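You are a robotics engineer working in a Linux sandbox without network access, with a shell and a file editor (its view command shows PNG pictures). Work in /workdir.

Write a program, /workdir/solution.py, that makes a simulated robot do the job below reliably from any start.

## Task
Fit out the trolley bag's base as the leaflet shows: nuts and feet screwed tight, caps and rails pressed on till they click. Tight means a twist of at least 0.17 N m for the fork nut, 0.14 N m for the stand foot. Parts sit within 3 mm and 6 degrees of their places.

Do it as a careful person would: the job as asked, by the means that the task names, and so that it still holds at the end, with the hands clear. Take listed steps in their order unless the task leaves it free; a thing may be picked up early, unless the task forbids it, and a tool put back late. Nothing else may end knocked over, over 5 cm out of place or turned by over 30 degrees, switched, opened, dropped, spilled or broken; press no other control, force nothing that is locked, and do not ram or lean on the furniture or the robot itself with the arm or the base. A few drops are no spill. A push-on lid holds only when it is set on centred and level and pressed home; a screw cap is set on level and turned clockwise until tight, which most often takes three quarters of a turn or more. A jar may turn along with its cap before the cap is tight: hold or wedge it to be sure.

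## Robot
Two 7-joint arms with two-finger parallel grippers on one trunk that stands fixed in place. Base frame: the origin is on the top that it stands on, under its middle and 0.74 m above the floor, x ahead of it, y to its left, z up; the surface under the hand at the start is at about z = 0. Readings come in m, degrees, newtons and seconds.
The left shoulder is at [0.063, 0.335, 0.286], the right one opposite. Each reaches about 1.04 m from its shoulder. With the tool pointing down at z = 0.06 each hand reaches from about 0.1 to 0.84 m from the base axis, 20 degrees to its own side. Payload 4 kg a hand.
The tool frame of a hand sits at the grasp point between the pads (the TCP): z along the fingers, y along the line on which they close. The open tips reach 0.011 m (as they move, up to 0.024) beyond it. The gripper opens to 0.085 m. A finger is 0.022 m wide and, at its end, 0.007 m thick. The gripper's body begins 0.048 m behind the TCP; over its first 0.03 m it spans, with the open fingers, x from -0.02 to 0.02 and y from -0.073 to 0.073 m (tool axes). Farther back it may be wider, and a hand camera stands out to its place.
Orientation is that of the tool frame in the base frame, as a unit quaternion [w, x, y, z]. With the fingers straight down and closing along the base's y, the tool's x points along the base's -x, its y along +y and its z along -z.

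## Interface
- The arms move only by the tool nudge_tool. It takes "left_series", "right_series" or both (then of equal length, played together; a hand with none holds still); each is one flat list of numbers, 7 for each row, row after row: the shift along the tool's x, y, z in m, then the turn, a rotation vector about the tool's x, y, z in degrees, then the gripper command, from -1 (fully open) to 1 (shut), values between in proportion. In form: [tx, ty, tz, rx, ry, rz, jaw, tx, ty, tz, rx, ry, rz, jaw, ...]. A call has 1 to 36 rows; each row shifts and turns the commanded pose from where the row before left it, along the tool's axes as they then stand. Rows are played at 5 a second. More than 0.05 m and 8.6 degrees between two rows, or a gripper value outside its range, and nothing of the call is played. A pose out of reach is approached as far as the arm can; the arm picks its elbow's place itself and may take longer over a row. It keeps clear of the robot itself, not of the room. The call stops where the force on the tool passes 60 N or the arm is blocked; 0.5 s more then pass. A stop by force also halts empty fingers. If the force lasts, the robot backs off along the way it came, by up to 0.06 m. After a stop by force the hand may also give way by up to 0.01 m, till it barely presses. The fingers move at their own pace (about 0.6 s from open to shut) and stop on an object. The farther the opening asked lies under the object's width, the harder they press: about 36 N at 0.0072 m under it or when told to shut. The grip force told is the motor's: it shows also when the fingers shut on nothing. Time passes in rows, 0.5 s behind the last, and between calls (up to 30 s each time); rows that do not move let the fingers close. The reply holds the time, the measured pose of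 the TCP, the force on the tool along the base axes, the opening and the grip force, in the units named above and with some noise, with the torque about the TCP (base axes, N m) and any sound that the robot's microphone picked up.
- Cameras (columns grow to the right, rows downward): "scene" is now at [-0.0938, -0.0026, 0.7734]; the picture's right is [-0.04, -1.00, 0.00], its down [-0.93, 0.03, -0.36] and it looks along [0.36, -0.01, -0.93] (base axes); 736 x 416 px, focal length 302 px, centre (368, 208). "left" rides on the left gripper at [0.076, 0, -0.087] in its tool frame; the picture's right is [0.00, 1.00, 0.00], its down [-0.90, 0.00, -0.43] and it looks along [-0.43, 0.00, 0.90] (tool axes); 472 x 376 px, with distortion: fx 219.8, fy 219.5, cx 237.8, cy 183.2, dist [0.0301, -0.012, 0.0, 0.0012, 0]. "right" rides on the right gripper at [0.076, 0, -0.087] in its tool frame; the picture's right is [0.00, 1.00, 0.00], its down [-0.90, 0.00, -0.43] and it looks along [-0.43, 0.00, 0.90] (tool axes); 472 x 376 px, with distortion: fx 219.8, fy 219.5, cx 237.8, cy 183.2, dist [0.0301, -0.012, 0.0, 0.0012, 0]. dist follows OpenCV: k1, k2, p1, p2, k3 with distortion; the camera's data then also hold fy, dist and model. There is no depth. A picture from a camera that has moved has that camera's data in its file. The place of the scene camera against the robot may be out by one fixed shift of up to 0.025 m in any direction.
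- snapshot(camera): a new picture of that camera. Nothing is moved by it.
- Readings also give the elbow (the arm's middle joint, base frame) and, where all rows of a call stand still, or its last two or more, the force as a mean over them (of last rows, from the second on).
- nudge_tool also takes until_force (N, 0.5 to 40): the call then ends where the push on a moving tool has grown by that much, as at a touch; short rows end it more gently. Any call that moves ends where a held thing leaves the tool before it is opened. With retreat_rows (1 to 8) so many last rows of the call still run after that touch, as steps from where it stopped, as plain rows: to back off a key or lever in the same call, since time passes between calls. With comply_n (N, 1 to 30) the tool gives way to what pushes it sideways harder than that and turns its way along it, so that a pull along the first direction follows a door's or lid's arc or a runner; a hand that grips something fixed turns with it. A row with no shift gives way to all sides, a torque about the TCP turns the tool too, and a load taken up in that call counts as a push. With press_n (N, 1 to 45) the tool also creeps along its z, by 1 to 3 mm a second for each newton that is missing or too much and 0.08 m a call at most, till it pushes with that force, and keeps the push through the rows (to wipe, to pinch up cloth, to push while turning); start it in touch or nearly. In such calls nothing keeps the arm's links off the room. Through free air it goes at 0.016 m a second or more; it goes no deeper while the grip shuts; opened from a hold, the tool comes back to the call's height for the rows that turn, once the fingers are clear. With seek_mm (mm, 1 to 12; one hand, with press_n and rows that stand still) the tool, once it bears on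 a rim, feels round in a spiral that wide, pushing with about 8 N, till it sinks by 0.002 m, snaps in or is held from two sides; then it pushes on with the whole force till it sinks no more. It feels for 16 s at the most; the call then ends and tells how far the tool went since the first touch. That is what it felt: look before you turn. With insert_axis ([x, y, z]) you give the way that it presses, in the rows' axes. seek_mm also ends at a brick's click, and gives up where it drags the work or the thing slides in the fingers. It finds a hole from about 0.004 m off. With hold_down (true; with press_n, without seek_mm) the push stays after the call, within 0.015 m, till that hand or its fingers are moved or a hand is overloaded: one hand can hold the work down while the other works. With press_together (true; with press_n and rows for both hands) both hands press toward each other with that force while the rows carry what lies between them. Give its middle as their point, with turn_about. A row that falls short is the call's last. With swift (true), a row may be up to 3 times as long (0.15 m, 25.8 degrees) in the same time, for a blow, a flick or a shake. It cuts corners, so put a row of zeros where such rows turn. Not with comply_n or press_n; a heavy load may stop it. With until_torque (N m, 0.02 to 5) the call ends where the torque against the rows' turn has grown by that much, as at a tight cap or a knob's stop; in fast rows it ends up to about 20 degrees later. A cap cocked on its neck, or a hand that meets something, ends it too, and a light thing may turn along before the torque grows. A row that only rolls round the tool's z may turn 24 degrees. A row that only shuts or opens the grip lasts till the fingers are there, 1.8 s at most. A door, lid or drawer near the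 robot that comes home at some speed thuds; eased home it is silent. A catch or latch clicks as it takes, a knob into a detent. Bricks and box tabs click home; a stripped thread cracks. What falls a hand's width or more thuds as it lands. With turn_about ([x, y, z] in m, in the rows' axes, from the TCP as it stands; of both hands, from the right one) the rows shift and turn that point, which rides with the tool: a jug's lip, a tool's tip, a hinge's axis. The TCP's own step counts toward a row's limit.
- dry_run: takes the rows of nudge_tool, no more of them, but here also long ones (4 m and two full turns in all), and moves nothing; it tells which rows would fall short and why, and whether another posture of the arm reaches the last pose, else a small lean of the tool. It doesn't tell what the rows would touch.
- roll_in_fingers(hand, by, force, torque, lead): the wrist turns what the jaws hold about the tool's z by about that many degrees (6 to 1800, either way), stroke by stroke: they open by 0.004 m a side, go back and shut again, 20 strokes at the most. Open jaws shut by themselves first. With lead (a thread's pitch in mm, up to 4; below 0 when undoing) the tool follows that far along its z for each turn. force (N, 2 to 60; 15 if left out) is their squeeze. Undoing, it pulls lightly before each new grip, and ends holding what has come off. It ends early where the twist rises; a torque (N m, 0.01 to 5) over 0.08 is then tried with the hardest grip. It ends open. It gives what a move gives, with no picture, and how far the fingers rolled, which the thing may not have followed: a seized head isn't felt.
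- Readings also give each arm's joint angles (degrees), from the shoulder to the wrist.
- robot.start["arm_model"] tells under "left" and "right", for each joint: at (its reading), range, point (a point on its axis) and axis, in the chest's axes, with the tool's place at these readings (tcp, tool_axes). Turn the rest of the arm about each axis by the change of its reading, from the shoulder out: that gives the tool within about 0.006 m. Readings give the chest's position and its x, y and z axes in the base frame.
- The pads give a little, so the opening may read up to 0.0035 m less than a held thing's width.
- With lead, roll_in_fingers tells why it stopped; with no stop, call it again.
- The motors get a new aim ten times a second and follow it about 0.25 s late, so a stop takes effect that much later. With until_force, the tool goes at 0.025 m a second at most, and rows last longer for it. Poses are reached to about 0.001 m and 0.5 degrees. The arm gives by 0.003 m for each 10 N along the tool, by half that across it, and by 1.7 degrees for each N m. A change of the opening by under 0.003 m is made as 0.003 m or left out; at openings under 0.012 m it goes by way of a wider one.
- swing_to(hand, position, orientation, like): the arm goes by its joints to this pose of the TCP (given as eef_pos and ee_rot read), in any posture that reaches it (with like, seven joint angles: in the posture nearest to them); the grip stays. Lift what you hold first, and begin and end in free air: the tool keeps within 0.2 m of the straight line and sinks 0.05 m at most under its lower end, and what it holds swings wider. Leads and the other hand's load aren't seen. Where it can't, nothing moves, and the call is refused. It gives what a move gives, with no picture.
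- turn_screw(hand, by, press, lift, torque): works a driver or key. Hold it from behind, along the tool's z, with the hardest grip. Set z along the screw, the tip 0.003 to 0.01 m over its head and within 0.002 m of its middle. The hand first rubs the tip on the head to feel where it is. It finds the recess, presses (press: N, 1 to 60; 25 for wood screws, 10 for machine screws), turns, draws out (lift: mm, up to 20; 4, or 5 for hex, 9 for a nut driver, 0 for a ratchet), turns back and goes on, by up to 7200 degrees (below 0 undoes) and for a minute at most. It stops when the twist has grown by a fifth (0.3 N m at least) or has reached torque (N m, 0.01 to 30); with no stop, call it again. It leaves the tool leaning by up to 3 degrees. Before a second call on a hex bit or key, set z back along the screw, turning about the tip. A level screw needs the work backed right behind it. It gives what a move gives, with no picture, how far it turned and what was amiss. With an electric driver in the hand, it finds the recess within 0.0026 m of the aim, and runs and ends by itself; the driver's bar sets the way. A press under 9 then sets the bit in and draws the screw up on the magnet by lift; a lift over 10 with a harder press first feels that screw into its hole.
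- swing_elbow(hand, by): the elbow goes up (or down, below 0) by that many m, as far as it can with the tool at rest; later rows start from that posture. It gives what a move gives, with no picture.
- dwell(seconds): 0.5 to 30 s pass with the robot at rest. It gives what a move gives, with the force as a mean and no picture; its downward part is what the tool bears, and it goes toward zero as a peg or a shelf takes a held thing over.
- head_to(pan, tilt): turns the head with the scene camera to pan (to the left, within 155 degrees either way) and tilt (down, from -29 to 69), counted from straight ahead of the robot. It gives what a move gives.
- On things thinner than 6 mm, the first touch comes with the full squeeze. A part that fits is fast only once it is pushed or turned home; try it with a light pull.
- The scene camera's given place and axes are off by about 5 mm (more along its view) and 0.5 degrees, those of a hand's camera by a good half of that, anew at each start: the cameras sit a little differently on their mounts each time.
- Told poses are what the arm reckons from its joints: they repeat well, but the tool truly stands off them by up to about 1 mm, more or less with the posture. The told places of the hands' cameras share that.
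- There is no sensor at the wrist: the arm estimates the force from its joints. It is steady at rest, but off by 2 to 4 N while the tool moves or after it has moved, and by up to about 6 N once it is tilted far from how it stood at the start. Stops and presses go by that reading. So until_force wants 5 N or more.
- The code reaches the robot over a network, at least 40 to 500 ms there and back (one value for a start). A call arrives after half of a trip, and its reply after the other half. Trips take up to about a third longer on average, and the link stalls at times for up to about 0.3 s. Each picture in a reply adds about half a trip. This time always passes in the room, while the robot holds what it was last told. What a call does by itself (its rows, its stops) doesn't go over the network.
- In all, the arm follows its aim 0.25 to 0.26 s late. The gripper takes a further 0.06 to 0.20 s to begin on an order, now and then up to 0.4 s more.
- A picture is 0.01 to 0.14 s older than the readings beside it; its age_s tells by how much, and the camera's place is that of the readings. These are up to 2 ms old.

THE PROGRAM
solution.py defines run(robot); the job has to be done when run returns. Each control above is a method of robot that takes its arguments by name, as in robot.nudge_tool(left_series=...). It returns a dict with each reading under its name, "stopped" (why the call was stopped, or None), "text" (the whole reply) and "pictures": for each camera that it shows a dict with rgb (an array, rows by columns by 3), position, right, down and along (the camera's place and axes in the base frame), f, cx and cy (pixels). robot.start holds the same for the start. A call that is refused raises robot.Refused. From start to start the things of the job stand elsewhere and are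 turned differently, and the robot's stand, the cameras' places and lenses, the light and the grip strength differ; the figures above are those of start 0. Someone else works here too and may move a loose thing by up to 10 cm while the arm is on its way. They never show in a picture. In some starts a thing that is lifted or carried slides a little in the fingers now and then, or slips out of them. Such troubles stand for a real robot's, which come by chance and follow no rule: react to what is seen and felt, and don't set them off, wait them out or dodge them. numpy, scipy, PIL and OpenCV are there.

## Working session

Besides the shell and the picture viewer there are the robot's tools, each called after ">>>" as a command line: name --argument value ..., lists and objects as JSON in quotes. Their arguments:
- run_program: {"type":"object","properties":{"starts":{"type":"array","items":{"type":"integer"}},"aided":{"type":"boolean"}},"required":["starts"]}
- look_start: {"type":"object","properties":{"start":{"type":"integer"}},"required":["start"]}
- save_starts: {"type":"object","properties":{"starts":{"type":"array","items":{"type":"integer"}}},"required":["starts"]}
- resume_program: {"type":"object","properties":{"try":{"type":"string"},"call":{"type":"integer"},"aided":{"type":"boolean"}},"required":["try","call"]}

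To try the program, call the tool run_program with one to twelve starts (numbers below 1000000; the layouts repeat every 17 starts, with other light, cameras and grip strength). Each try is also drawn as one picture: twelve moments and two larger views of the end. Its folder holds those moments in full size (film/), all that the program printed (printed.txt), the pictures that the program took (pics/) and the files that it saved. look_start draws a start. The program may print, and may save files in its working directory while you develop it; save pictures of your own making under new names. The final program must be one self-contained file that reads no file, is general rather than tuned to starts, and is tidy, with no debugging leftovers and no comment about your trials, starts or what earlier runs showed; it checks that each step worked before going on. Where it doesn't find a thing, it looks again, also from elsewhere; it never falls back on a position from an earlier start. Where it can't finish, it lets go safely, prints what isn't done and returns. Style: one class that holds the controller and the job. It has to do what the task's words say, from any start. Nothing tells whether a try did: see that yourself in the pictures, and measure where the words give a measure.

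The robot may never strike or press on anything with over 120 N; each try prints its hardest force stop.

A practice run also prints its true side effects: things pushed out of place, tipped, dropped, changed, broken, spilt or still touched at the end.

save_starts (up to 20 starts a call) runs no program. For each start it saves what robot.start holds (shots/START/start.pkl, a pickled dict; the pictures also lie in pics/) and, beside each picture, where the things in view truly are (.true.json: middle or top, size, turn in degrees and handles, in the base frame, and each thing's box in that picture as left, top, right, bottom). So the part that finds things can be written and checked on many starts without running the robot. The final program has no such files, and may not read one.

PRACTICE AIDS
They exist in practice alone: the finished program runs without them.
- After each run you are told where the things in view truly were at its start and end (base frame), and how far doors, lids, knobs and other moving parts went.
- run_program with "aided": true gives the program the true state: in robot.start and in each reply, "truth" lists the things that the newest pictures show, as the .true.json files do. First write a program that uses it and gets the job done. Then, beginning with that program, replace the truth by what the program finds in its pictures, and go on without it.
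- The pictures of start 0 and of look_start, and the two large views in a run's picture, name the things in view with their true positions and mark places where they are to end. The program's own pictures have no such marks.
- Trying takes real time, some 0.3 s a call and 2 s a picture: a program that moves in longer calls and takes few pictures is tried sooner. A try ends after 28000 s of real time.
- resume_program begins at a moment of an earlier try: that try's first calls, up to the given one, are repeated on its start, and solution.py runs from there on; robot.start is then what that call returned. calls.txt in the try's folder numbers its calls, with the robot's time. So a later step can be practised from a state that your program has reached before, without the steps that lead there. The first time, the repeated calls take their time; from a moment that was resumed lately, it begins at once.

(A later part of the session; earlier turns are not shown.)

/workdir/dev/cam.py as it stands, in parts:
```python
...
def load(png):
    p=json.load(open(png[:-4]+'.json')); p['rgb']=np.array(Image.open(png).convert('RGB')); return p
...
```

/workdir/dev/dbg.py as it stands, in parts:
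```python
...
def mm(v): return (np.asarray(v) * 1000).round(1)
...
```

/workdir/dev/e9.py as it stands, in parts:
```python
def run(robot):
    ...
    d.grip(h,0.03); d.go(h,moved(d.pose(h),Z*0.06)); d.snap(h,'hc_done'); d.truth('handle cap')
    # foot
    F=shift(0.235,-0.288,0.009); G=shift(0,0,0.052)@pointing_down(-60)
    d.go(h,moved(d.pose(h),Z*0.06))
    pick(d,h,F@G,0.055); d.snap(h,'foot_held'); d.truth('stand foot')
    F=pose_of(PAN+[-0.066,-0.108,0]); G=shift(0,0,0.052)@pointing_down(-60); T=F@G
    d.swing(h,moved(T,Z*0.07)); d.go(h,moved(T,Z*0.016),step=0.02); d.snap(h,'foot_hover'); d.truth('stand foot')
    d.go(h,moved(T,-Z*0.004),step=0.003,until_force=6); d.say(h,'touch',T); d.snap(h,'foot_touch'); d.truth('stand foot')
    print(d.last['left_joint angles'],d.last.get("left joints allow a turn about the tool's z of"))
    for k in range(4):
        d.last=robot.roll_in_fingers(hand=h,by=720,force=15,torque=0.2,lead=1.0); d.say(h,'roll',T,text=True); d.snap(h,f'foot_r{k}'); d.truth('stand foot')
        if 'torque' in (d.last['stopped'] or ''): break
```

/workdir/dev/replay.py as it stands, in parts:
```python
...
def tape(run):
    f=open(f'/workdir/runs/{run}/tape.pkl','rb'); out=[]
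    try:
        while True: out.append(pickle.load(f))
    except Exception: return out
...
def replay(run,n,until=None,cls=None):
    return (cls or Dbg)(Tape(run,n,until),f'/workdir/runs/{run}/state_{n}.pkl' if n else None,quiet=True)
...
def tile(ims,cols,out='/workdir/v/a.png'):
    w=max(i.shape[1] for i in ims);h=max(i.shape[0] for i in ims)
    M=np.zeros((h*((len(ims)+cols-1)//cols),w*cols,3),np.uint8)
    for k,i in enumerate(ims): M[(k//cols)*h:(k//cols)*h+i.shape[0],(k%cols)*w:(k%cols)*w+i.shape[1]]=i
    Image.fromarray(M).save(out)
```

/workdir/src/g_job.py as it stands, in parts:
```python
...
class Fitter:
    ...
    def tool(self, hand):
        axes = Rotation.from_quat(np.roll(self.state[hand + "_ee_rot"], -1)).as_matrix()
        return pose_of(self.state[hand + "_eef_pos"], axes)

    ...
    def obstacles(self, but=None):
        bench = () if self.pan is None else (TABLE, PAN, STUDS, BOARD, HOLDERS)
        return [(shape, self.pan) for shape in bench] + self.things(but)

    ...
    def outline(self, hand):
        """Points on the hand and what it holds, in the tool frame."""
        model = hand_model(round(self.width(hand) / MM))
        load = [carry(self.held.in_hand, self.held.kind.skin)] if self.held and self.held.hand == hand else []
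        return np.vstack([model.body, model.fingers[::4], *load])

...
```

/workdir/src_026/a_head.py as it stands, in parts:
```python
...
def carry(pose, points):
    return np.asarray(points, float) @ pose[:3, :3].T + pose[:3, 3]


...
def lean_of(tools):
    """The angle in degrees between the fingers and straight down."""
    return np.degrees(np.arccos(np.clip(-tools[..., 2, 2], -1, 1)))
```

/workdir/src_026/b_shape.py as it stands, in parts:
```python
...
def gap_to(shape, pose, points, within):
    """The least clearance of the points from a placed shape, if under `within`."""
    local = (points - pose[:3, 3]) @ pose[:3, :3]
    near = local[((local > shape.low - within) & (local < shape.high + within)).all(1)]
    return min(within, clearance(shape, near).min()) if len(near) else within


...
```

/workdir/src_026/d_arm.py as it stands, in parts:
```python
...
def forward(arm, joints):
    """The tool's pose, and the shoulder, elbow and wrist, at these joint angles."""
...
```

```bash
cd /workdir && cat > dev/x1.py <<'EOF'
exec(open('/workdir/dev/replay.py').read())
run='029_start124'; T=tape(run)
for n,nm,k,r in T:
    if (490<=n<=505 or n>548) and not isinstance(r,str):
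        tr=r.get('truth')
        if tr:
            print(n,nm,[(t['name'][:12],np.round(np.array(t.get('centre',[0,0,0]))*1000).astype(int).tolist()) for t in tr if any(w in t['name'] for w in ('handle','pan','board','base','trolley'))])
ims=[]
for n,nm,k,r in T:
    if n in (493,498,500,501,504) and not isinstance(r,str):
        for c,p in r['pictures'].items():
            ims.append(cv2.imdecode(p['rgb'],-1)); print(n,c)
tile(ims,3)
EOF
python3 dev/x1.py 2>&1 | cut -c1-400 | head -60
```

```text
490 nudge_tool [('grab handle', [224, 20, 54]), ('trolley whee', [351, -87, 72]), ('trolley whee', [352, 128, 72]), ('handle cap', [224, 69, 50])]
491 nudge_tool [('grab handle', [224, 20, 54]), ('trolley whee', [351, -87, 72]), ('trolley whee', [352, 128, 72]), ('handle cap', [224, 69, 50])]
492 nudge_tool [('grab handle', [224, 20, 54]), ('trolley whee', [351, -87, 72]), ('trolley whee', [352, 128, 72]), ('handle cap', [224, 69, 50])]
493 snapshot [('grab handle', [224, 20, 54]), ('trolley whee', [351, -87, 72]), ('trolley whee', [352, 128, 72]), ('handle cap', [224, 69, 50])]
494 nudge_tool [('grab handle', [224, 20, 54]), ('trolley whee', [351, -87, 72]), ('trolley whee', [352, 128, 72]), ('handle cap', [224, 69, 50])]
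495 nudge_tool [('grab handle', [224, 20, 54]), ('trolley whee', [351, -87, 72]), ('trolley whee', [352, 128, 72]), ('handle cap', [224, 69, 50])]
496 swing_to [('grab handle', [224, 20, 54]), ('trolley whee', [351, -87, 72]), ('trolley whee', [352, 128, 72]), ('handle cap', [224, 69, 50])]
497 swing_to [('grab handle', [182, -131, 54]), ('trolley whee', [304, -247, 72]), ('trolley whee', [316, -29, 72]), ('handle cap', [185, -83, 50])]
498 snapshot [('grab handle', [182, -131, 54]), ('trolley whee', [304, -247, 72]), ('trolley whee', [316, -29, 72]), ('handle cap', [185, -83, 50])]
499 swing_to [('grab handle', [182, -131, 54]), ('trolley whee', [304, -247, 72]), ('trolley whee', [316, -29, 72]), ('handle cap', [185, -83, 50])]
500 snapshot [('grab handle', [182, -131, 54]), ('trolley whee', [304, -247, 72]), ('trolley whee', [316, -29, 72]), ('handle cap', [185, -83, 50])]
501 snapshot [('grab handle', [182, -131, 54]), ('trolley whee', [304, -247, 72]), ('trolley whee', [316, -29, 72]), ('handle cap', [185, -83, 50])]
502 nudge_tool [('grab handle', [182, -131, 54]), ('trolley whee', [304, -247, 72]), ('trolley whee', [316, -29, 72]), ('handle cap', [185, -83, 50])]
503 swing_to [('grab handle', [182, -131, 54]), ('trolley whee', [304, -247, 72]), ('trolley whee', [316, -29, 72]), ('handle cap', [185, -83, 50])]
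504 snapshot [('grab handle', [182, -131, 54]), ('trolley whee', [304, -247, 72]), ('trolley whee', [316, -29, 72]), ('handle cap', [185, -83, 50])]
505 nudge_tool [('grab handle', [182, -131, 54]), ('trolley whee', [304, -247, 72]), ('trolley whee', [316, -29, 72]), ('handle cap', [185, -83, 50])]
549 nudge_tool [('grab handle', [182, -131, 54]), ('trolley whee', [304, -247, 72]), ('trolley whee', [316, -29, 72]), ('handle cap', [185, -83, 50])]
550 nudge_tool [('grab handle', [182, -131, 54]), ('trolley whee', [304, -247, 72]), ('trolley whee', [316, -29, 72]), ('handle cap', [185, -83, 50])]
551 nudge_tool [('grab handle', [182, -131, 54]), ('trolley whee', [304, -247, 72]), ('trolley whee', [316, -29, 72]), ('handle cap', [185, -83, 50])]
552 snapshot [('grab handle', [182, -131, 54]), ('trolley whee', [304, -247, 72]), ('trolley whee', [316, -29, 72]), ('handle cap', [185, -83, 50])]
553 nudge_tool [('grab handle', [182, -131, 54]), ('trolley whee', [304, -247, 72]), ('trolley whee', [316, -29, 72]), ('handle cap', [185, -83, 50])]
554 swing_to [('grab handle', [182, -131, 54]), ('trolley whee', [304, -247, 72]), ('trolley whee', [316, -29, 72]), ('handle cap', [185, -83, 50])]
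493 right
498 left
500 scene
501 scene
504 left
```

View /workdir/v/a.png

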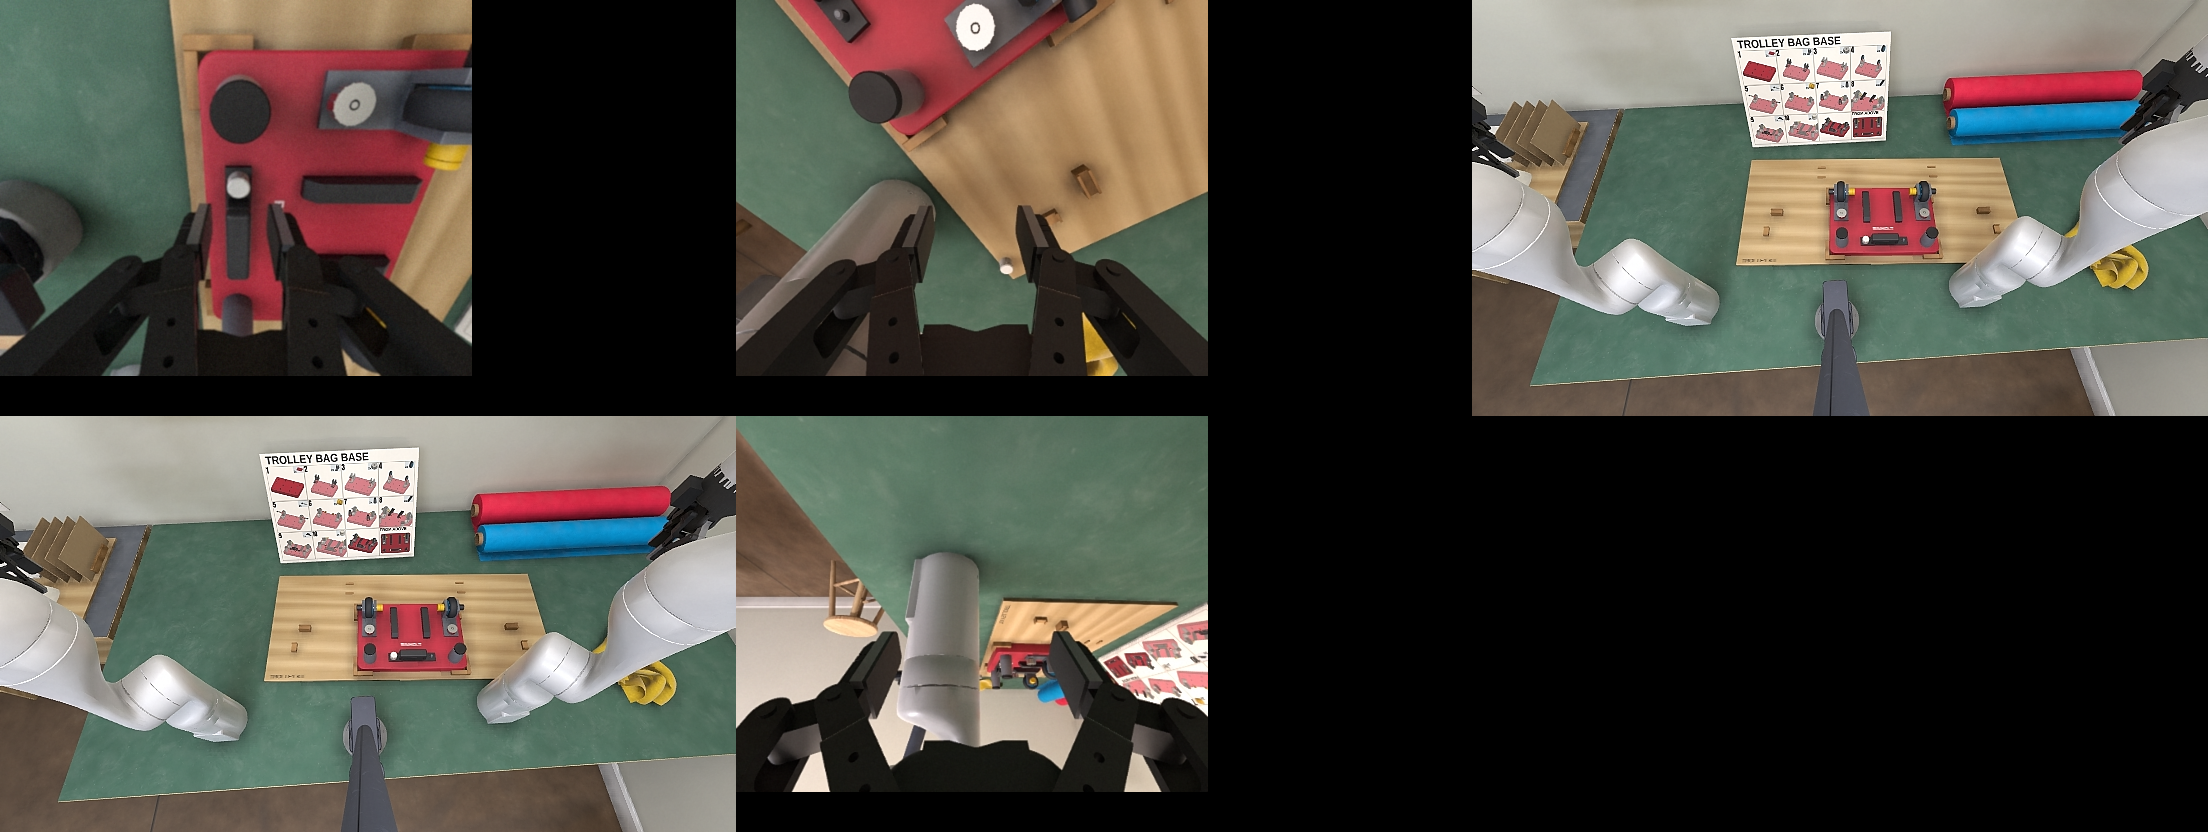

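```bash
cd /workdir && cat src/g_job.py
```

```text
# ---------------------------------------------------------------- the controller and the job

OPEN = 0.085
TRAVEL_HEIGHT = 0.125  # above everything on the bench
APPROACH = 0.055  # the last stretch to a grasp, along the fingers
MAX_LEAN = 58
ROOMY = 0.024  # a gap to the robot or the furniture beyond which an arm isn't cramped
SHOVE = 0.04
TOUCH = 6  # newtons
TIGHT = {NUT: 0.25, FOOT: 0.2}  # newton metres
MAX_TRIES = 30
MAX_BUMPS = 3
CAMERA = pose_of((0.0763, 0, -0.0866), np.array([[0, 1, 0], [-0.9028, 0, -0.4301], [-0.4301, 0, 0.9028]]).T)
MAST = [(np.array(a), np.array(b), radius) for a, b, radius in (
    ((0, 0, 0), (0, 0, 0.05), 0.055),
    ((0.045, 0, 0.125), (-0.08, 0, 0.1), 0.047),
    ((0, 0, 0.13), (-0.17, 0, 0.7), 0.04))]
# The foot of an arm or of the mast.
POST = make_shape([lathe([(46, 0), (46, 90)]), box(-52, 0, -32, 32, 0, 90)], spacing=10)
# Where to try round an aim that misses, and how far apart for the parts that go in level.
SPIRAL = np.array([(math.sin(2.4 * k), math.cos(2.4 * k)) for k in range(12)]) * np.arange(12)[:, None] ** 0.5 * MM
STRIDES = {PIN: (1.8, 0.5), AXLE_CAP: (0.3, 0.3)}
# A grid over the bench, for keeping track of where a part may still lie unseen.
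CELLS = np.mgrid[-0.33:0.24:0.02, -0.61:0.62:0.02, 0:1].T[0]


class Stuck(Exception):
    """A step that didn't work."""


class Fitter:
    """Drives the robot through the job, and keeps what is known of the pan, the slots and the loose parts."""

    def __init__(self, robot):
        self.robot = robot
        self.state = dict(robot.start)
        self.arms = {hand: make_arm(robot.start["arm_model"][hand], robot.start["chest position"]) for hand in HANDS}
        self.posts = [(POST, shift(*place[:2])) for place in (Z, *(arm.shoulder for arm in self.arms.values()))]
        self.jaws = dict.fromkeys(HANDS, OPEN)
        self.aims = {hand: self.tool(hand) for hand in HANDS}
        self.parked = set()
        self.resting = {hand: self.links(hand, self.ranked_postures(hand, self.park_pose(hand))[0][1])
                        for hand in HANDS}
        self.mounts = {camera: np.eye(4) for camera in (*HANDS, "scene")}
        self.offsets = {hand: (self.tool(hand) @ CAMERA)[:3, 3] - robot.start["pictures"][hand]["position"]
                        for hand in HANDS}
        self.pan = self.room = None
        self.slots = make_slots()
        self.parts = []
        self.unseen = np.ones(CELLS.shape[:2])
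        self.held = None
        self.clicks = self.bumps = 0
        self.failures = []

    # ------------------------------------------------------------ talking to the robot

    def call(self, control, **arguments):
        """Works a control, keeps the readings, and minds clicks, hard stops and a part that slips away."""
        try:
            reply = getattr(self.robot, control)(**arguments)
        except self.robot.Refused as refusal:
            raise Stuck(str(refusal)) from None
        self.state.update(reply)
        self.clicks += bool(re.search(r"heard:.*(snap|click)", reply["text"]))
        self.bumps += bool(re.search("passed its limit|was blocked", reply["stopped"] or ""))
        if self.held and self.width(self.held.hand) < max(0.002, self.held.width - 0.008):
            self.lose()
        return reply

    def lose(self):
        held, self.held = self.held, None
        self.aims[held.hand] = self.tool(held.hand)
        self.suspect(self.tool(held.hand)[:3, 3])
        raise Stuck(f"the {held.kind.name} slipped out of the fingers")

    def tool(self, hand):
        axes = Rotation.from_quat(np.roll(self.state[hand + "_ee_rot"], -1)).as_matrix()
        return pose_of(self.state[hand + "_eef_pos"], axes)

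    def joints(self, hand):
        return np.array(self.state[hand + "_joint angles"])

    def width(self, hand):
        return self.state[hand + "_gripper_width"]

    def note_aim(self, hand, pose):
        """Notes where the arm is told to be. It lands a little off each time, so one reading only nudges that."""
        tool = self.tool(hand)
        distance, angle = apart(pose, tool)
        self.aims[hand] = twisted(pose, 0.15 * twist_between(pose, tool)) if distance < 3 * MM and angle < 2 else tool

    def play(self, hand, rows, **options):
        """Plays rows of a shift, a turn and an opening."""
        self.parked.discard(hand)
        for first in range(0, len(rows), 36):
            batch = np.array(rows[first:first + 36], float)
            self.jaws[hand] = batch[-1, 6]
            batch[:, 6] = np.clip(1 - 2 * batch[:, 6] / OPEN, -1, 1)
            reply = self.call("nudge_tool", **{hand + "_series": batch.ravel().tolist()}, **options)
            if reply["stopped"]:
                break
        return reply

    def slide(self, hand, goal, step=0.025, opening=None, **options):
        """Moves in a straight line; returns why it stopped short, if it did."""
        start = self.aims[hand]
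        change = inverse(start) @ goal
        spin = rotation_vector(change)
        count = max(1, math.ceil(max(np.linalg.norm(change[:3, 3]) / step, np.degrees(np.linalg.norm(spin)) / 8)))
        opening = self.jaws[hand] if opening is None else opening
        rows = [[*rotation(-spin * k / count) @ change[:3, 3] / count, *np.degrees(spin) / count, opening]
                for k in range(count)]
        stopped = self.play(hand, rows, **options)["stopped"]
        way = twist_between(start, goal)
        got = twist_between(start, self.tool(hand))[:3] @ way[:3] / (way[:3] @ way[:3] + 1e-12)
        self.note_aim(hand, twisted(start, way * got) if stopped else goal)
        return stopped

    def feel(self, hand, goal, step=0.005):
        """Moves in a straight line till something is touched; returns how far short of the goal it ends."""
        way = unit(goal[:3, 3] - self.aims[hand][:3, 3])
        self.slide(hand, goal, step, until_force=TOUCH)
        return (goal[:3, 3] - self.tool(hand)[:3, 3]) @ way

    def press(self, hand, force):
        """Pushes along the fingers with that force, with the grip shut."""
        self.play(hand, [[0] * 7] * 5, press_n=force)
        self.aims[hand] = self.aims[hand] @ shift(z=(inverse(self.aims[hand]) @ self.tool(hand))[2, 3])

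    def grip(self, hand, opening):
        return self.play(hand, [[0] * 6 + [opening]])

    # ------------------------------------------------------------ what is in the way

    def things(self, but=None):
        """The shapes and poses of the loose and the mounted parts."""
        return ([(part.kind.shape, part.pose) for part in self.parts if part is not but]
                + [(slot.kind.shape, self.pan @ slot.pose) for slot in self.slots if slot.filled and slot is not but])

    def obstacles(self, but=None):
        bench = () if self.pan is None else (TABLE, PAN, STUDS, BOARD, HOLDERS)
        return [(shape, self.pan) for shape in bench] + self.things(but)

    def links(self, hand, joints):
        """The arm as capsules from its foot to its finger tips."""
        tool, (shoulder, elbow, wrist) = forward(self.arms[hand], joints)
        return [(shoulder * (1, 1, 0), shoulder, 0.055), (shoulder, elbow, 0.062), (elbow, wrist, 0.05),
                (wrist, carry(tool, -0.15 * Z), 0.045), (carry(tool, (0.015, 0, -0.13)), carry(tool, -0.04 * Z), 0.085)]

    def has_room(self, points, obstacles, gap):
        """Whether the points keep that far from all the obstacles."""
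        points = points[points[:, 2] < TRAVEL_HEIGHT + gap]
        if not len(points):
            return True
        low, high = points.min(0), points.max(0)
        for shape, pose in obstacles:
            middle = carry(pose, shape.middle)
            near = np.linalg.norm(middle - middle.clip(low, high)) < shape.radius + gap
            if near and gap_to(shape, pose, points, gap) < gap:
                return False
        return True

    def hand_has_room(self, tool, opening, obstacles, gap, back=0.0):
        """Whether the hand keeps that gap at the pose, and on its way there from farther back."""
        model, way = hand_model(round(opening / MM)), np.arange(0, back + MM, APPROACH / 3)[:, None, None] * Z
        return all(self.has_room(carry(tool, (points - way).reshape(-1, 3)), obstacles, gap + spare)
                   for points, spare in ((model.fingers, 0), (model.body, 0.003)))

    def arm_gap(self, hand, joints, other_links, body):
        """How much nearer the arm and these points of its hand might come to the robot itself or the furniture."""
        def furniture(points, least):
            return 1 if self.room is None else gap_to(BACKDROP, self.room, points, least + ROOMY) - least

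        own = self.links(hand, joints)
        gaps = [along_segment(a, b, body).min() - radius for a, b, radius in MAST + other_links + own[:2]]
        gaps.append(furniture(body, 0.004))
        for index, (start, end, thickness) in enumerate(own[1:4]):
            spine, others = np.linspace(start, end, 8), MAST + other_links + own[:1] * (index == 2)
            gaps += [spine[:, 2].min() - thickness - (0.05 if index == 2 else 0.11), furniture(spine, 0.06)]
            gaps += [along_segment(a, b, spine).min() - radius - thickness for a, b, radius in others]
        return min(gaps)

    def ranked_postures(self, hand, tool, start=None):
        """(cost, joints) of the postures that reach the pose, easiest first; the way from `start` counts too."""
        arm, swivels = self.arms[hand], np.arange(-60.0, 61, 15)
        joints = postures(arm, tool, swivels)
        spare = np.minimum(joints - arm.limits[:, 0], arm.limits[:, 1] - joints)
        rolls = np.abs(joints[:, [2, 4]])
        cost = (np.resize(np.abs(swivels), len(joints)) / 15 + (rolls / 60 + np.maximum(0, rolls - 110) / 4).sum(1)
                + (np.maximum(0, (20, 20, 20, 8, 20, 15, 20) - spare) / 4).sum(1) + 5 * (joints[:, 5] < 10))
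        if start is not None:
            cost += np.abs(joints - start).max(1, initial=0) / 40
        return [(cost[k], joints[k]) for k in np.argsort(cost) if spare[k].min() > 1.5]

    def posture(self, hand, tool, opening, start=None, within=360):
        """The easiest posture for the pose that keeps clear, or None."""
        model = hand_model(round(opening / MM))
        body = carry(tool, np.vstack([model.body, model.fingers[::8]]))
        for cost, joints in self.ranked_postures(hand, tool, start)[:3]:
            if start is None or np.abs(joints - start).max() < within:
                gap = self.arm_gap(hand, joints, self.resting[other_hand(hand)], body)
                if gap > 0:
                    return Bag(cost=cost, joints=joints, cramped=12 * max(0, 1 - gap / ROOMY) ** 2)
        return None

    def outline(self, hand):
        """Points on the hand and what it holds, in the tool frame."""
        model = hand_model(round(self.width(hand) / MM))
        load = [carry(self.held.in_hand, self.held.kind.skin)] if self.held and self.held.hand == hand else []
        return np.vstack([model.body, model.fingers[::4], *load])

    # ------------------------------------------------------------ getting about

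    def raised(self, hand, tool, height=TRAVEL_HEIGHT):
        """The pose raised till the hand and its load are above that height."""
        return moved(tool, Z * max(0, height - carry(tool, self.outline(hand))[:, 2].min()))

    def swing_is_clear(self, hand, start, end):
        """Whether the arm can turn its joints from start to end, where it may be as cramped as it is at either."""
        points, other = self.outline(hand), other_hand(hand)
        other_links, obstacles = self.links(other, self.joints(other)), self.obstacles()

        def cloud(joints):
            return carry(forward(self.arms[hand], joints)[0], points)

        least = min(0.008, *(self.arm_gap(hand, joints, other_links, cloud(joints)) - 0.004 for joints in (start, end)))
        for joints in np.linspace(start, end, 2 + int(np.abs(end - start).max() / 5))[1:]:
            body = cloud(joints)
            if (body[:, 2].min() < 0.09 or not self.has_room(body, obstacles, 0.015)
                    or self.arm_gap(hand, joints, other_links, body) < least):
                return False
        return True

    def swings(self, hand, start, goal, like=None):
        """Yields the postures at the pose to which the way is clear, of those like the given one."""
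        for _, joints in self.ranked_postures(hand, goal, start if like is None else like)[:5]:
            if (like is None or np.abs(joints - like).max() < 100) and self.swing_is_clear(hand, start, joints):
                yield joints

    def swing(self, hand, goal, like=None):
        """Swings to the pose if there is a clear way; returns whether it got there."""
        for joints in self.swings(hand, self.joints(hand), goal, like):
            self.parked.discard(hand)
            held = self.held
            try:
                self.call("swing_to", hand=hand, position=goal[:3, 3].tolist(), like=joints.tolist(),
                          orientation=np.roll(Rotation.from_matrix(goal[:3, :3]).as_quat(), 1).tolist())
            except Stuck:
                if held is not self.held:
                    raise
                continue
            self.note_aim(hand, goal)
            return self.is_at(hand, goal)
        return False

    def is_at(self, hand, pose, within=0.004):
        return apart(self.tool(hand), pose)[0] < within

    def lift(self, hand, height=TRAVEL_HEIGHT):
        """Raises the hand, drawing it in if the arm is at full stretch, or back along the fingers if it is cramped."""
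        for _ in range(2):
            above = self.raised(hand, self.aims[hand], height)
            inward = unit((self.arms[hand].shoulder - above[:3, 3]) * (1, 1, 0))
            lifted = next((pose for pose in (moved(above, inward * way) for way in (0, 0.02, 0.05))
                           if self.ranked_postures(hand, pose)), None)
            if lifted is None or self.is_at(hand, above):
                return
            self.slide(hand, lifted)
            if not self.is_at(hand, lifted, 0.015):
                self.slide(hand, self.aims[hand] @ shift(z=-APPROACH))

    def travel(self, hand, goal, like=None, make_way=True):
        """Lifts the hand clear, takes it over and lets it down to the pose. A load goes higher: it may hang askew."""
        if make_way:
            self.park(other_hand(hand))
        for height in TRAVEL_HEIGHT + np.array([0.03, 0.07, 0, 0.12] if self.held else [0, 0.05, 0.12]):
            self.lift(hand, height)
            if self.swing(hand, self.raised(hand, goal, height), like):
                break
        else:
            self.detour(hand, goal, like)
        if not self.is_at(hand, goal):
            self.slide(hand, goal)

    def detour(self, hand, goal, like):
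        """Swings to above the pose by way of a stop in the open."""
        ends = [self.raised(hand, goal, TRAVEL_HEIGHT + more) for more in (0, 0.05)]
        stops = [shift(x, SIDES[hand] * y, 0.3) @ pointing_down(yaw)
                 for x, y in ((0.42, 0.3), (0.35, 0.05), (0.4, -0.2)) for yaw in (180, 90, -90)]
        for stop in stops:
            onward = [(joints, end) for joints in itertools.islice(self.swings(hand, self.joints(hand), stop), 2)
                      for end in ends if next(self.swings(hand, joints, end, like), None) is not None]
            if onward and self.swing(hand, stop, onward[0][0]) and self.swing(hand, onward[0][1], like):
                return
        raise Stuck(f"the {hand} hand finds no clear way")

    def park_pose(self, hand):
        return shift(0.27, SIDES[hand] * 0.58, 0.33) @ pointing_down(SIDES[hand] * -60)

    def park(self, hand):
        if hand not in self.parked:
            self.travel(hand, self.park_pose(hand), make_way=False)
            self.parked.add(hand)
            self.resting[hand] = self.links(hand, self.joints(hand))
```

```bash
cd /workdir && cat > dev/x2.py <<'EOF'
exec(open('/workdir/dev/replay.py').read())
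run='029_start124'; T=tape(run)
f=replay(run,493)
st={}
for n,nm,k,r in T:
    if n<=497 and not isinstance(r,str):
        if n==497: j0=np.array(st['left_joint angles']); print(k); print(r['text'][:1500])
        st.update(r)
    if n in (496,497) and isinstance(r,str): print(n,k,r)
j1=np.array(st['left_joint angles']); print(j0,j1)
f.state.update(st)
pts=f.outline('left'); obs=f.obstacles()
for s in np.linspace(0,1,41):
    j=j0+(j1-j0)*s
    tool,(sh,el,wr)=forward(f.arms['left'],j)
    b=carry(tool,pts)
    print('%.2f'%s,mm(tool[:3,3]),'lean%.0f'%lean_of(tool),'low%.0f'%(b[:,2].min()*1000),'el',mm(el),'wr',mm(wr),'gap%.0f'%(1000*min(gap_to(sh_,p,b,0.08) for sh_,p in obs)))
EOF
python3 dev/x2.py 2>&1 | cut -c1-400 | head -80; grep -n "^49[5-9]" runs/029_start124/calls.txt | cut -c1-250
```

```text
{'hand': 'left', 'position': [0.1840908618579719, -0.32747455037590073, 0.14642728846138992], 'like': [79.2027322205528, 58.87879705920314, -1.126086907374994e-07, 39.79152681959236, -0.24587230498122642, 81.70827208750879, -131.68408819318736], 'orientation': [-0.0037562374762940723, 0.8967970017761859, 0.442424589556737, -0.0012291626491825727]}
time_s: 1461.6
left_eef_pos: [0.1835, -0.3277, 0.1459]
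left_ee_rot: [-0.005, 0.896, 0.443, 0.002]
left_force: [-1.9, 1.9, -1.2]
left_wrist_torque: [-0.24, -0.22, 0.13]
left_gripper_width: 0.0502
left_gripper_force: 0.0
left_joint angles: [79.4, 59.2, 0.6, 39.2, -0.4, 82.2, -131.7]
left_elbow: [0.1309, -0.0241, 0.5012]
right_eef_pos: [0.2698, -0.5799, 0.3297]
right_ee_rot: [0.001, -0.498, 0.867, 0.0]
right_force: [-0.5, -0.6, -1.3]
right_wrist_torque: [-0.05, 0.13, 0.3]
right_gripper_width: 0.0327
right_gripper_force: 0.1
right_joint angles: [-42.0, 2.3, 8.8, 100.0, -0.5, 77.6, -69.3]
right_elbow: [0.0699, -0.3461, 0.7061]
chest position: [0.0001, -0.0001, 0.2858]
chest axes: [[1.0, 0.0, 0.0], [0.0, 1.0, 0.0], [0.0, 0.0, 1.0]]
head pan, tilt: [-2.7, 62.7]
[-42.8   2.4   8.1  99.9  -0.6  77.7 -68.8] [  79.4   59.2    0.6   39.2   -0.4   82.2 -131.7]
0.00 [269.7 580.1 329.8] lean0 low309 el [ 69.9 346.5 706.2] wr [268.4 580.9 639.3] gap80
0.03 [290.7 575.4 329.8] lean0 low309 el [ 78.7 352.6 705.6] wr [290.2 575.6 639.3] gap80
0.05 [311.7 569.1 329.5] lean0 low308 el [ 88.3 357.7 704.8] wr [312.  568.6 639. ] gap80
0.08 [332.8 561.2 329. ] lean0 low308 el [ 98.3 361.9 703.7] wr [333.7 560.  638.5] gap80
0.10 [353.7 551.5 328.2] lean0 low307 el [108.9 365.1 702.3] wr [355.1 549.6 637.7] gap80
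0.12 [374.4 540.2 327.1] lean1 low306 el [119.8 367.2 700.7] wr [376.1 537.6 636.6] gap80
0.15 [394.6 527.3 325.8] lean1 low304 el [131.  368.2 698.9] wr [396.7 523.9 635.3] gap80
0.18 [414.3 512.6 324.2] lean1 low303 el [142.4 368.1 696.8] wr [416.6 508.5 633.7] gap80
0.20 [433.4 496.3 322.4] lean1 low301 el [154.  366.8 694.4] wr [435.8 491.5 631.9] gap80
0.23 [451.7 478.4 320.3] lean1 low299 el [165.5 364.5 691.8] wr [454.  472.9 629.8] gap80
0.25 [469. 459. 318.] lean1 low297 el [177.  360.9 688.9] wr [471.3 452.8 627.4] gap80
0.28 [485.3 438.  315.4] lean1 low294 el [188.3 356.2 685.8] wr [487.5 431.3 624.9] gap80
0.30 [500.5 415.6 312.6] lean1 low291 el [199.3 350.4 682.4] wr [502.4 408.3 622. ] gap80
0.33 [514.3 391.8 309.5] lean1 low288 el [210.  343.5 678.8] wr [515.9 384.  618.9] gap80
0.35 [526.7 366.6 306.2] lean2 low285 el [220.1 335.5 675. ] wr [528.  358.5 615.6] gap80
0.38 [537.6 340.3 302.7] lean2 low281 el [229.8 326.4 670.9] wr [538.6 331.8 612. ] gap80
0.40 [546.9 312.9 298.9] lean2 low277 el [238.8 316.4 666.6] wr [547.5 304.1 608.2] gap80
0.43 [554.5 284.5 294.8] lean2 low273 el [247.  305.4 662.1] wr [554.6 275.5 604.2] gap80
0.45 [560.3 255.2 290.6] lean2 low269 el [254.5 293.5 657.3] wr [560.  246.1 599.9] gap80
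0.48 [564.2 225.2 286.1] lean2 low265 el [261.1 280.8 652.3] wr [563.4 216.  595.4] gap80
0.50 [566.2 194.5 281.3] lean2 low260 el [266.7 267.3 647.1] wr [565.  185.3 590.7] gap80
0.53 [566.1 163.4 276.4] lean2 low255 el [271.4 253.2 641.6] wr [564.5 154.2 585.8] gap80
0.55 [564.  131.9 271.2] lean2 low250 el [274.9 238.4 635.9] wr [562.  122.9 580.6] gap80
0.58 [559.9 100.2 265.8] lean2 low244 el [277.4 223.1 630.1] wr [557.5  91.3 575.2] gap80
0.60 [553.6  68.4 260.3] lean2 low239 el [278.6 207.4 624. ] wr [550.9  59.8 569.6] gap80
0.62 [545.1  36.7 254.5] lean2 low233 el [278.7 191.4 617.7] wr [542.2  28.4 563.8] gap80
0.65 [534.5   5.3 248.5] lean2 low227 el [277.5 175.1 611.2] wr [531.3  -2.7 557.8] gap80
0.68 [521.8 -25.7 242.3] lean2 low221 el [275.1 158.6 604.5] wr [518.5 -33.3 551.6] gap80
0.70 [507.  -56.2 235.9] lean2 low214 el [271.4 142.1 597.6] wr [503.5 -63.4 545.3] gap80
0.73 [490.1 -86.  229.3] lean1 low208 el [266.4 125.6 590.5] wr [486.5 -92.8 538.7] gap80
0.75 [ 471.1 -114.9  222.5] lean1 low201 el [260.1 109.3 583.2] wr [ 467.6 -121.3  531.9] gap80
0.78 [ 450.1 -142.9  215.6] lean1 low194 el [252.6  93.3 575.8] wr [ 446.7 -148.8  525. ] gap80
0.80 [ 427.2 -169.7  208.4] lean1 low187 el [243.8  77.6 568.1] wr [ 423.9 -175.2  517.9] gap80
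0.83 [ 402.4 -195.2  201.1] lean1 low180 el [233.7  62.3 560.3] wr [ 399.3 -200.3  510.6] gap80
0.85 [ 375.9 -219.3  193.7] lean1 low172 el [222.4  47.6 552.4] wr [ 373.1 -224.   503.1] gap80
0.88 [ 347.6 -241.9  186.1] lean1 low165 el [210.   33.5 544.2] wr [ 345.1 -246.2  495.5] gap80
0.90 [ 317.7 -262.8  178.3] lean1 low157 el [196.4  20.1 535.9] wr [ 315.7 -266.8  487.8] gap80
0.93 [ 286.4 -281.9  170.4] lean1 low149 el [181.8   7.6 527.5] wr [ 284.8 -285.6  479.8] gap80
0.95 [ 253.7 -299.2  162.3] lean1 low141 el [166.1  -4.1 518.9] wr [ 252.6 -302.7  471.8] gap80
0.98 [ 219.7 -314.4  154.1] lean1 low133 el [149.5 -14.8 510.1] wr [ 219.2 -317.8  463.6] gap80
1.00 [ 184.6 -327.6  145.8] lean1 low124 el [132.  -24.4 501.3] wr [ 184.8 -330.9  455.2] gap80
495:495 1448.7 s nudge_tool
496:496 1454.6 s swing_to
497:497 1461.6 s swing_to
498:498 1461.8 s snapshot
499:499 1468.5 s swing_to
```

```bash
cd /workdir && grep -E "  pan \[|trouble|survey|PAN" runs/029_start124/log.txt | awk 'NR%6==1' | cut -c1-150 | head -40; python3 - <<'EOF'
import pickle
s=pickle.load(open('/workdir/runs/029_start124/start.pkl','rb'))
for t in s['truth']: print(t['name'],t.get('centre'),t.get('yaw'))
EOF
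```

```text
   [25] PAN [290.4  20.4  37. ] 0.0267 cpu 17.5339
   [71]   pan [290.   20.7  36.3] [-0.03 -0.02  0.06]
   [167]   pan [289.7  21.1  37.3] [ 0.03 -0.01  0.27]
   [210]   pan [289.6  21.2  37. ] [-0.04 -0.05  0.1 ]
   [256]   pan [290.8  20.9  37.1] [-0.    0.   -0.47]
   [288]   pan [289.4  21.5  37.3] [-0.07 -0.07  0.23]
   [327]   pan [290.2  21.3  37. ] [ 0.12 -0.01 -0.13]
   [381]   pan [290.7  21.1  36.8] [-0.03 -0.02 -0.17]
   [432]   pan [290.   20.6  37.2] [-0.13 -0.02 -0.1 ]
   [484]   pan [290.6  20.6  36.8] [ 0.08  0.04 -0.17]
   [552]   pan [ 248.7 -134.9   36.8] [-0.02  0.09 -3.15]
grab handle [0.287, -0.386, 0.023] -41.0
wheel fork [0.492, 0.301, 0.033] -23.0
trolley wheel [0.455, 0.185, 0.037] -86.0
axle pin [0.32, 0.308, 0.027] -180.0
wheel fork [0.469, -0.306, 0.033] -28.0
trolley wheel [0.455, -0.145, 0.037] -86.0
axle pin [0.321, -0.267, 0.027] 0.0
axle cap [0.267, 0.33, 0.026] 180.0
skid rail [0.512, 0.389, 0.016] 108.0
stand foot [0.137, 0.233, 0.031] 18.0
handle cap [0.292, 0.203, 0.016] 89.0
fork nut [0.102, -0.25, 0.008] -90.0
axle cap [0.267, -0.29, 0.026] 0.0
skid rail [0.375, 0.35, 0.018] -158.0
stand foot [0.123, -0.106, 0.031] -24.0
handle cap [0.183, -0.327, 0.016] -161.0
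```

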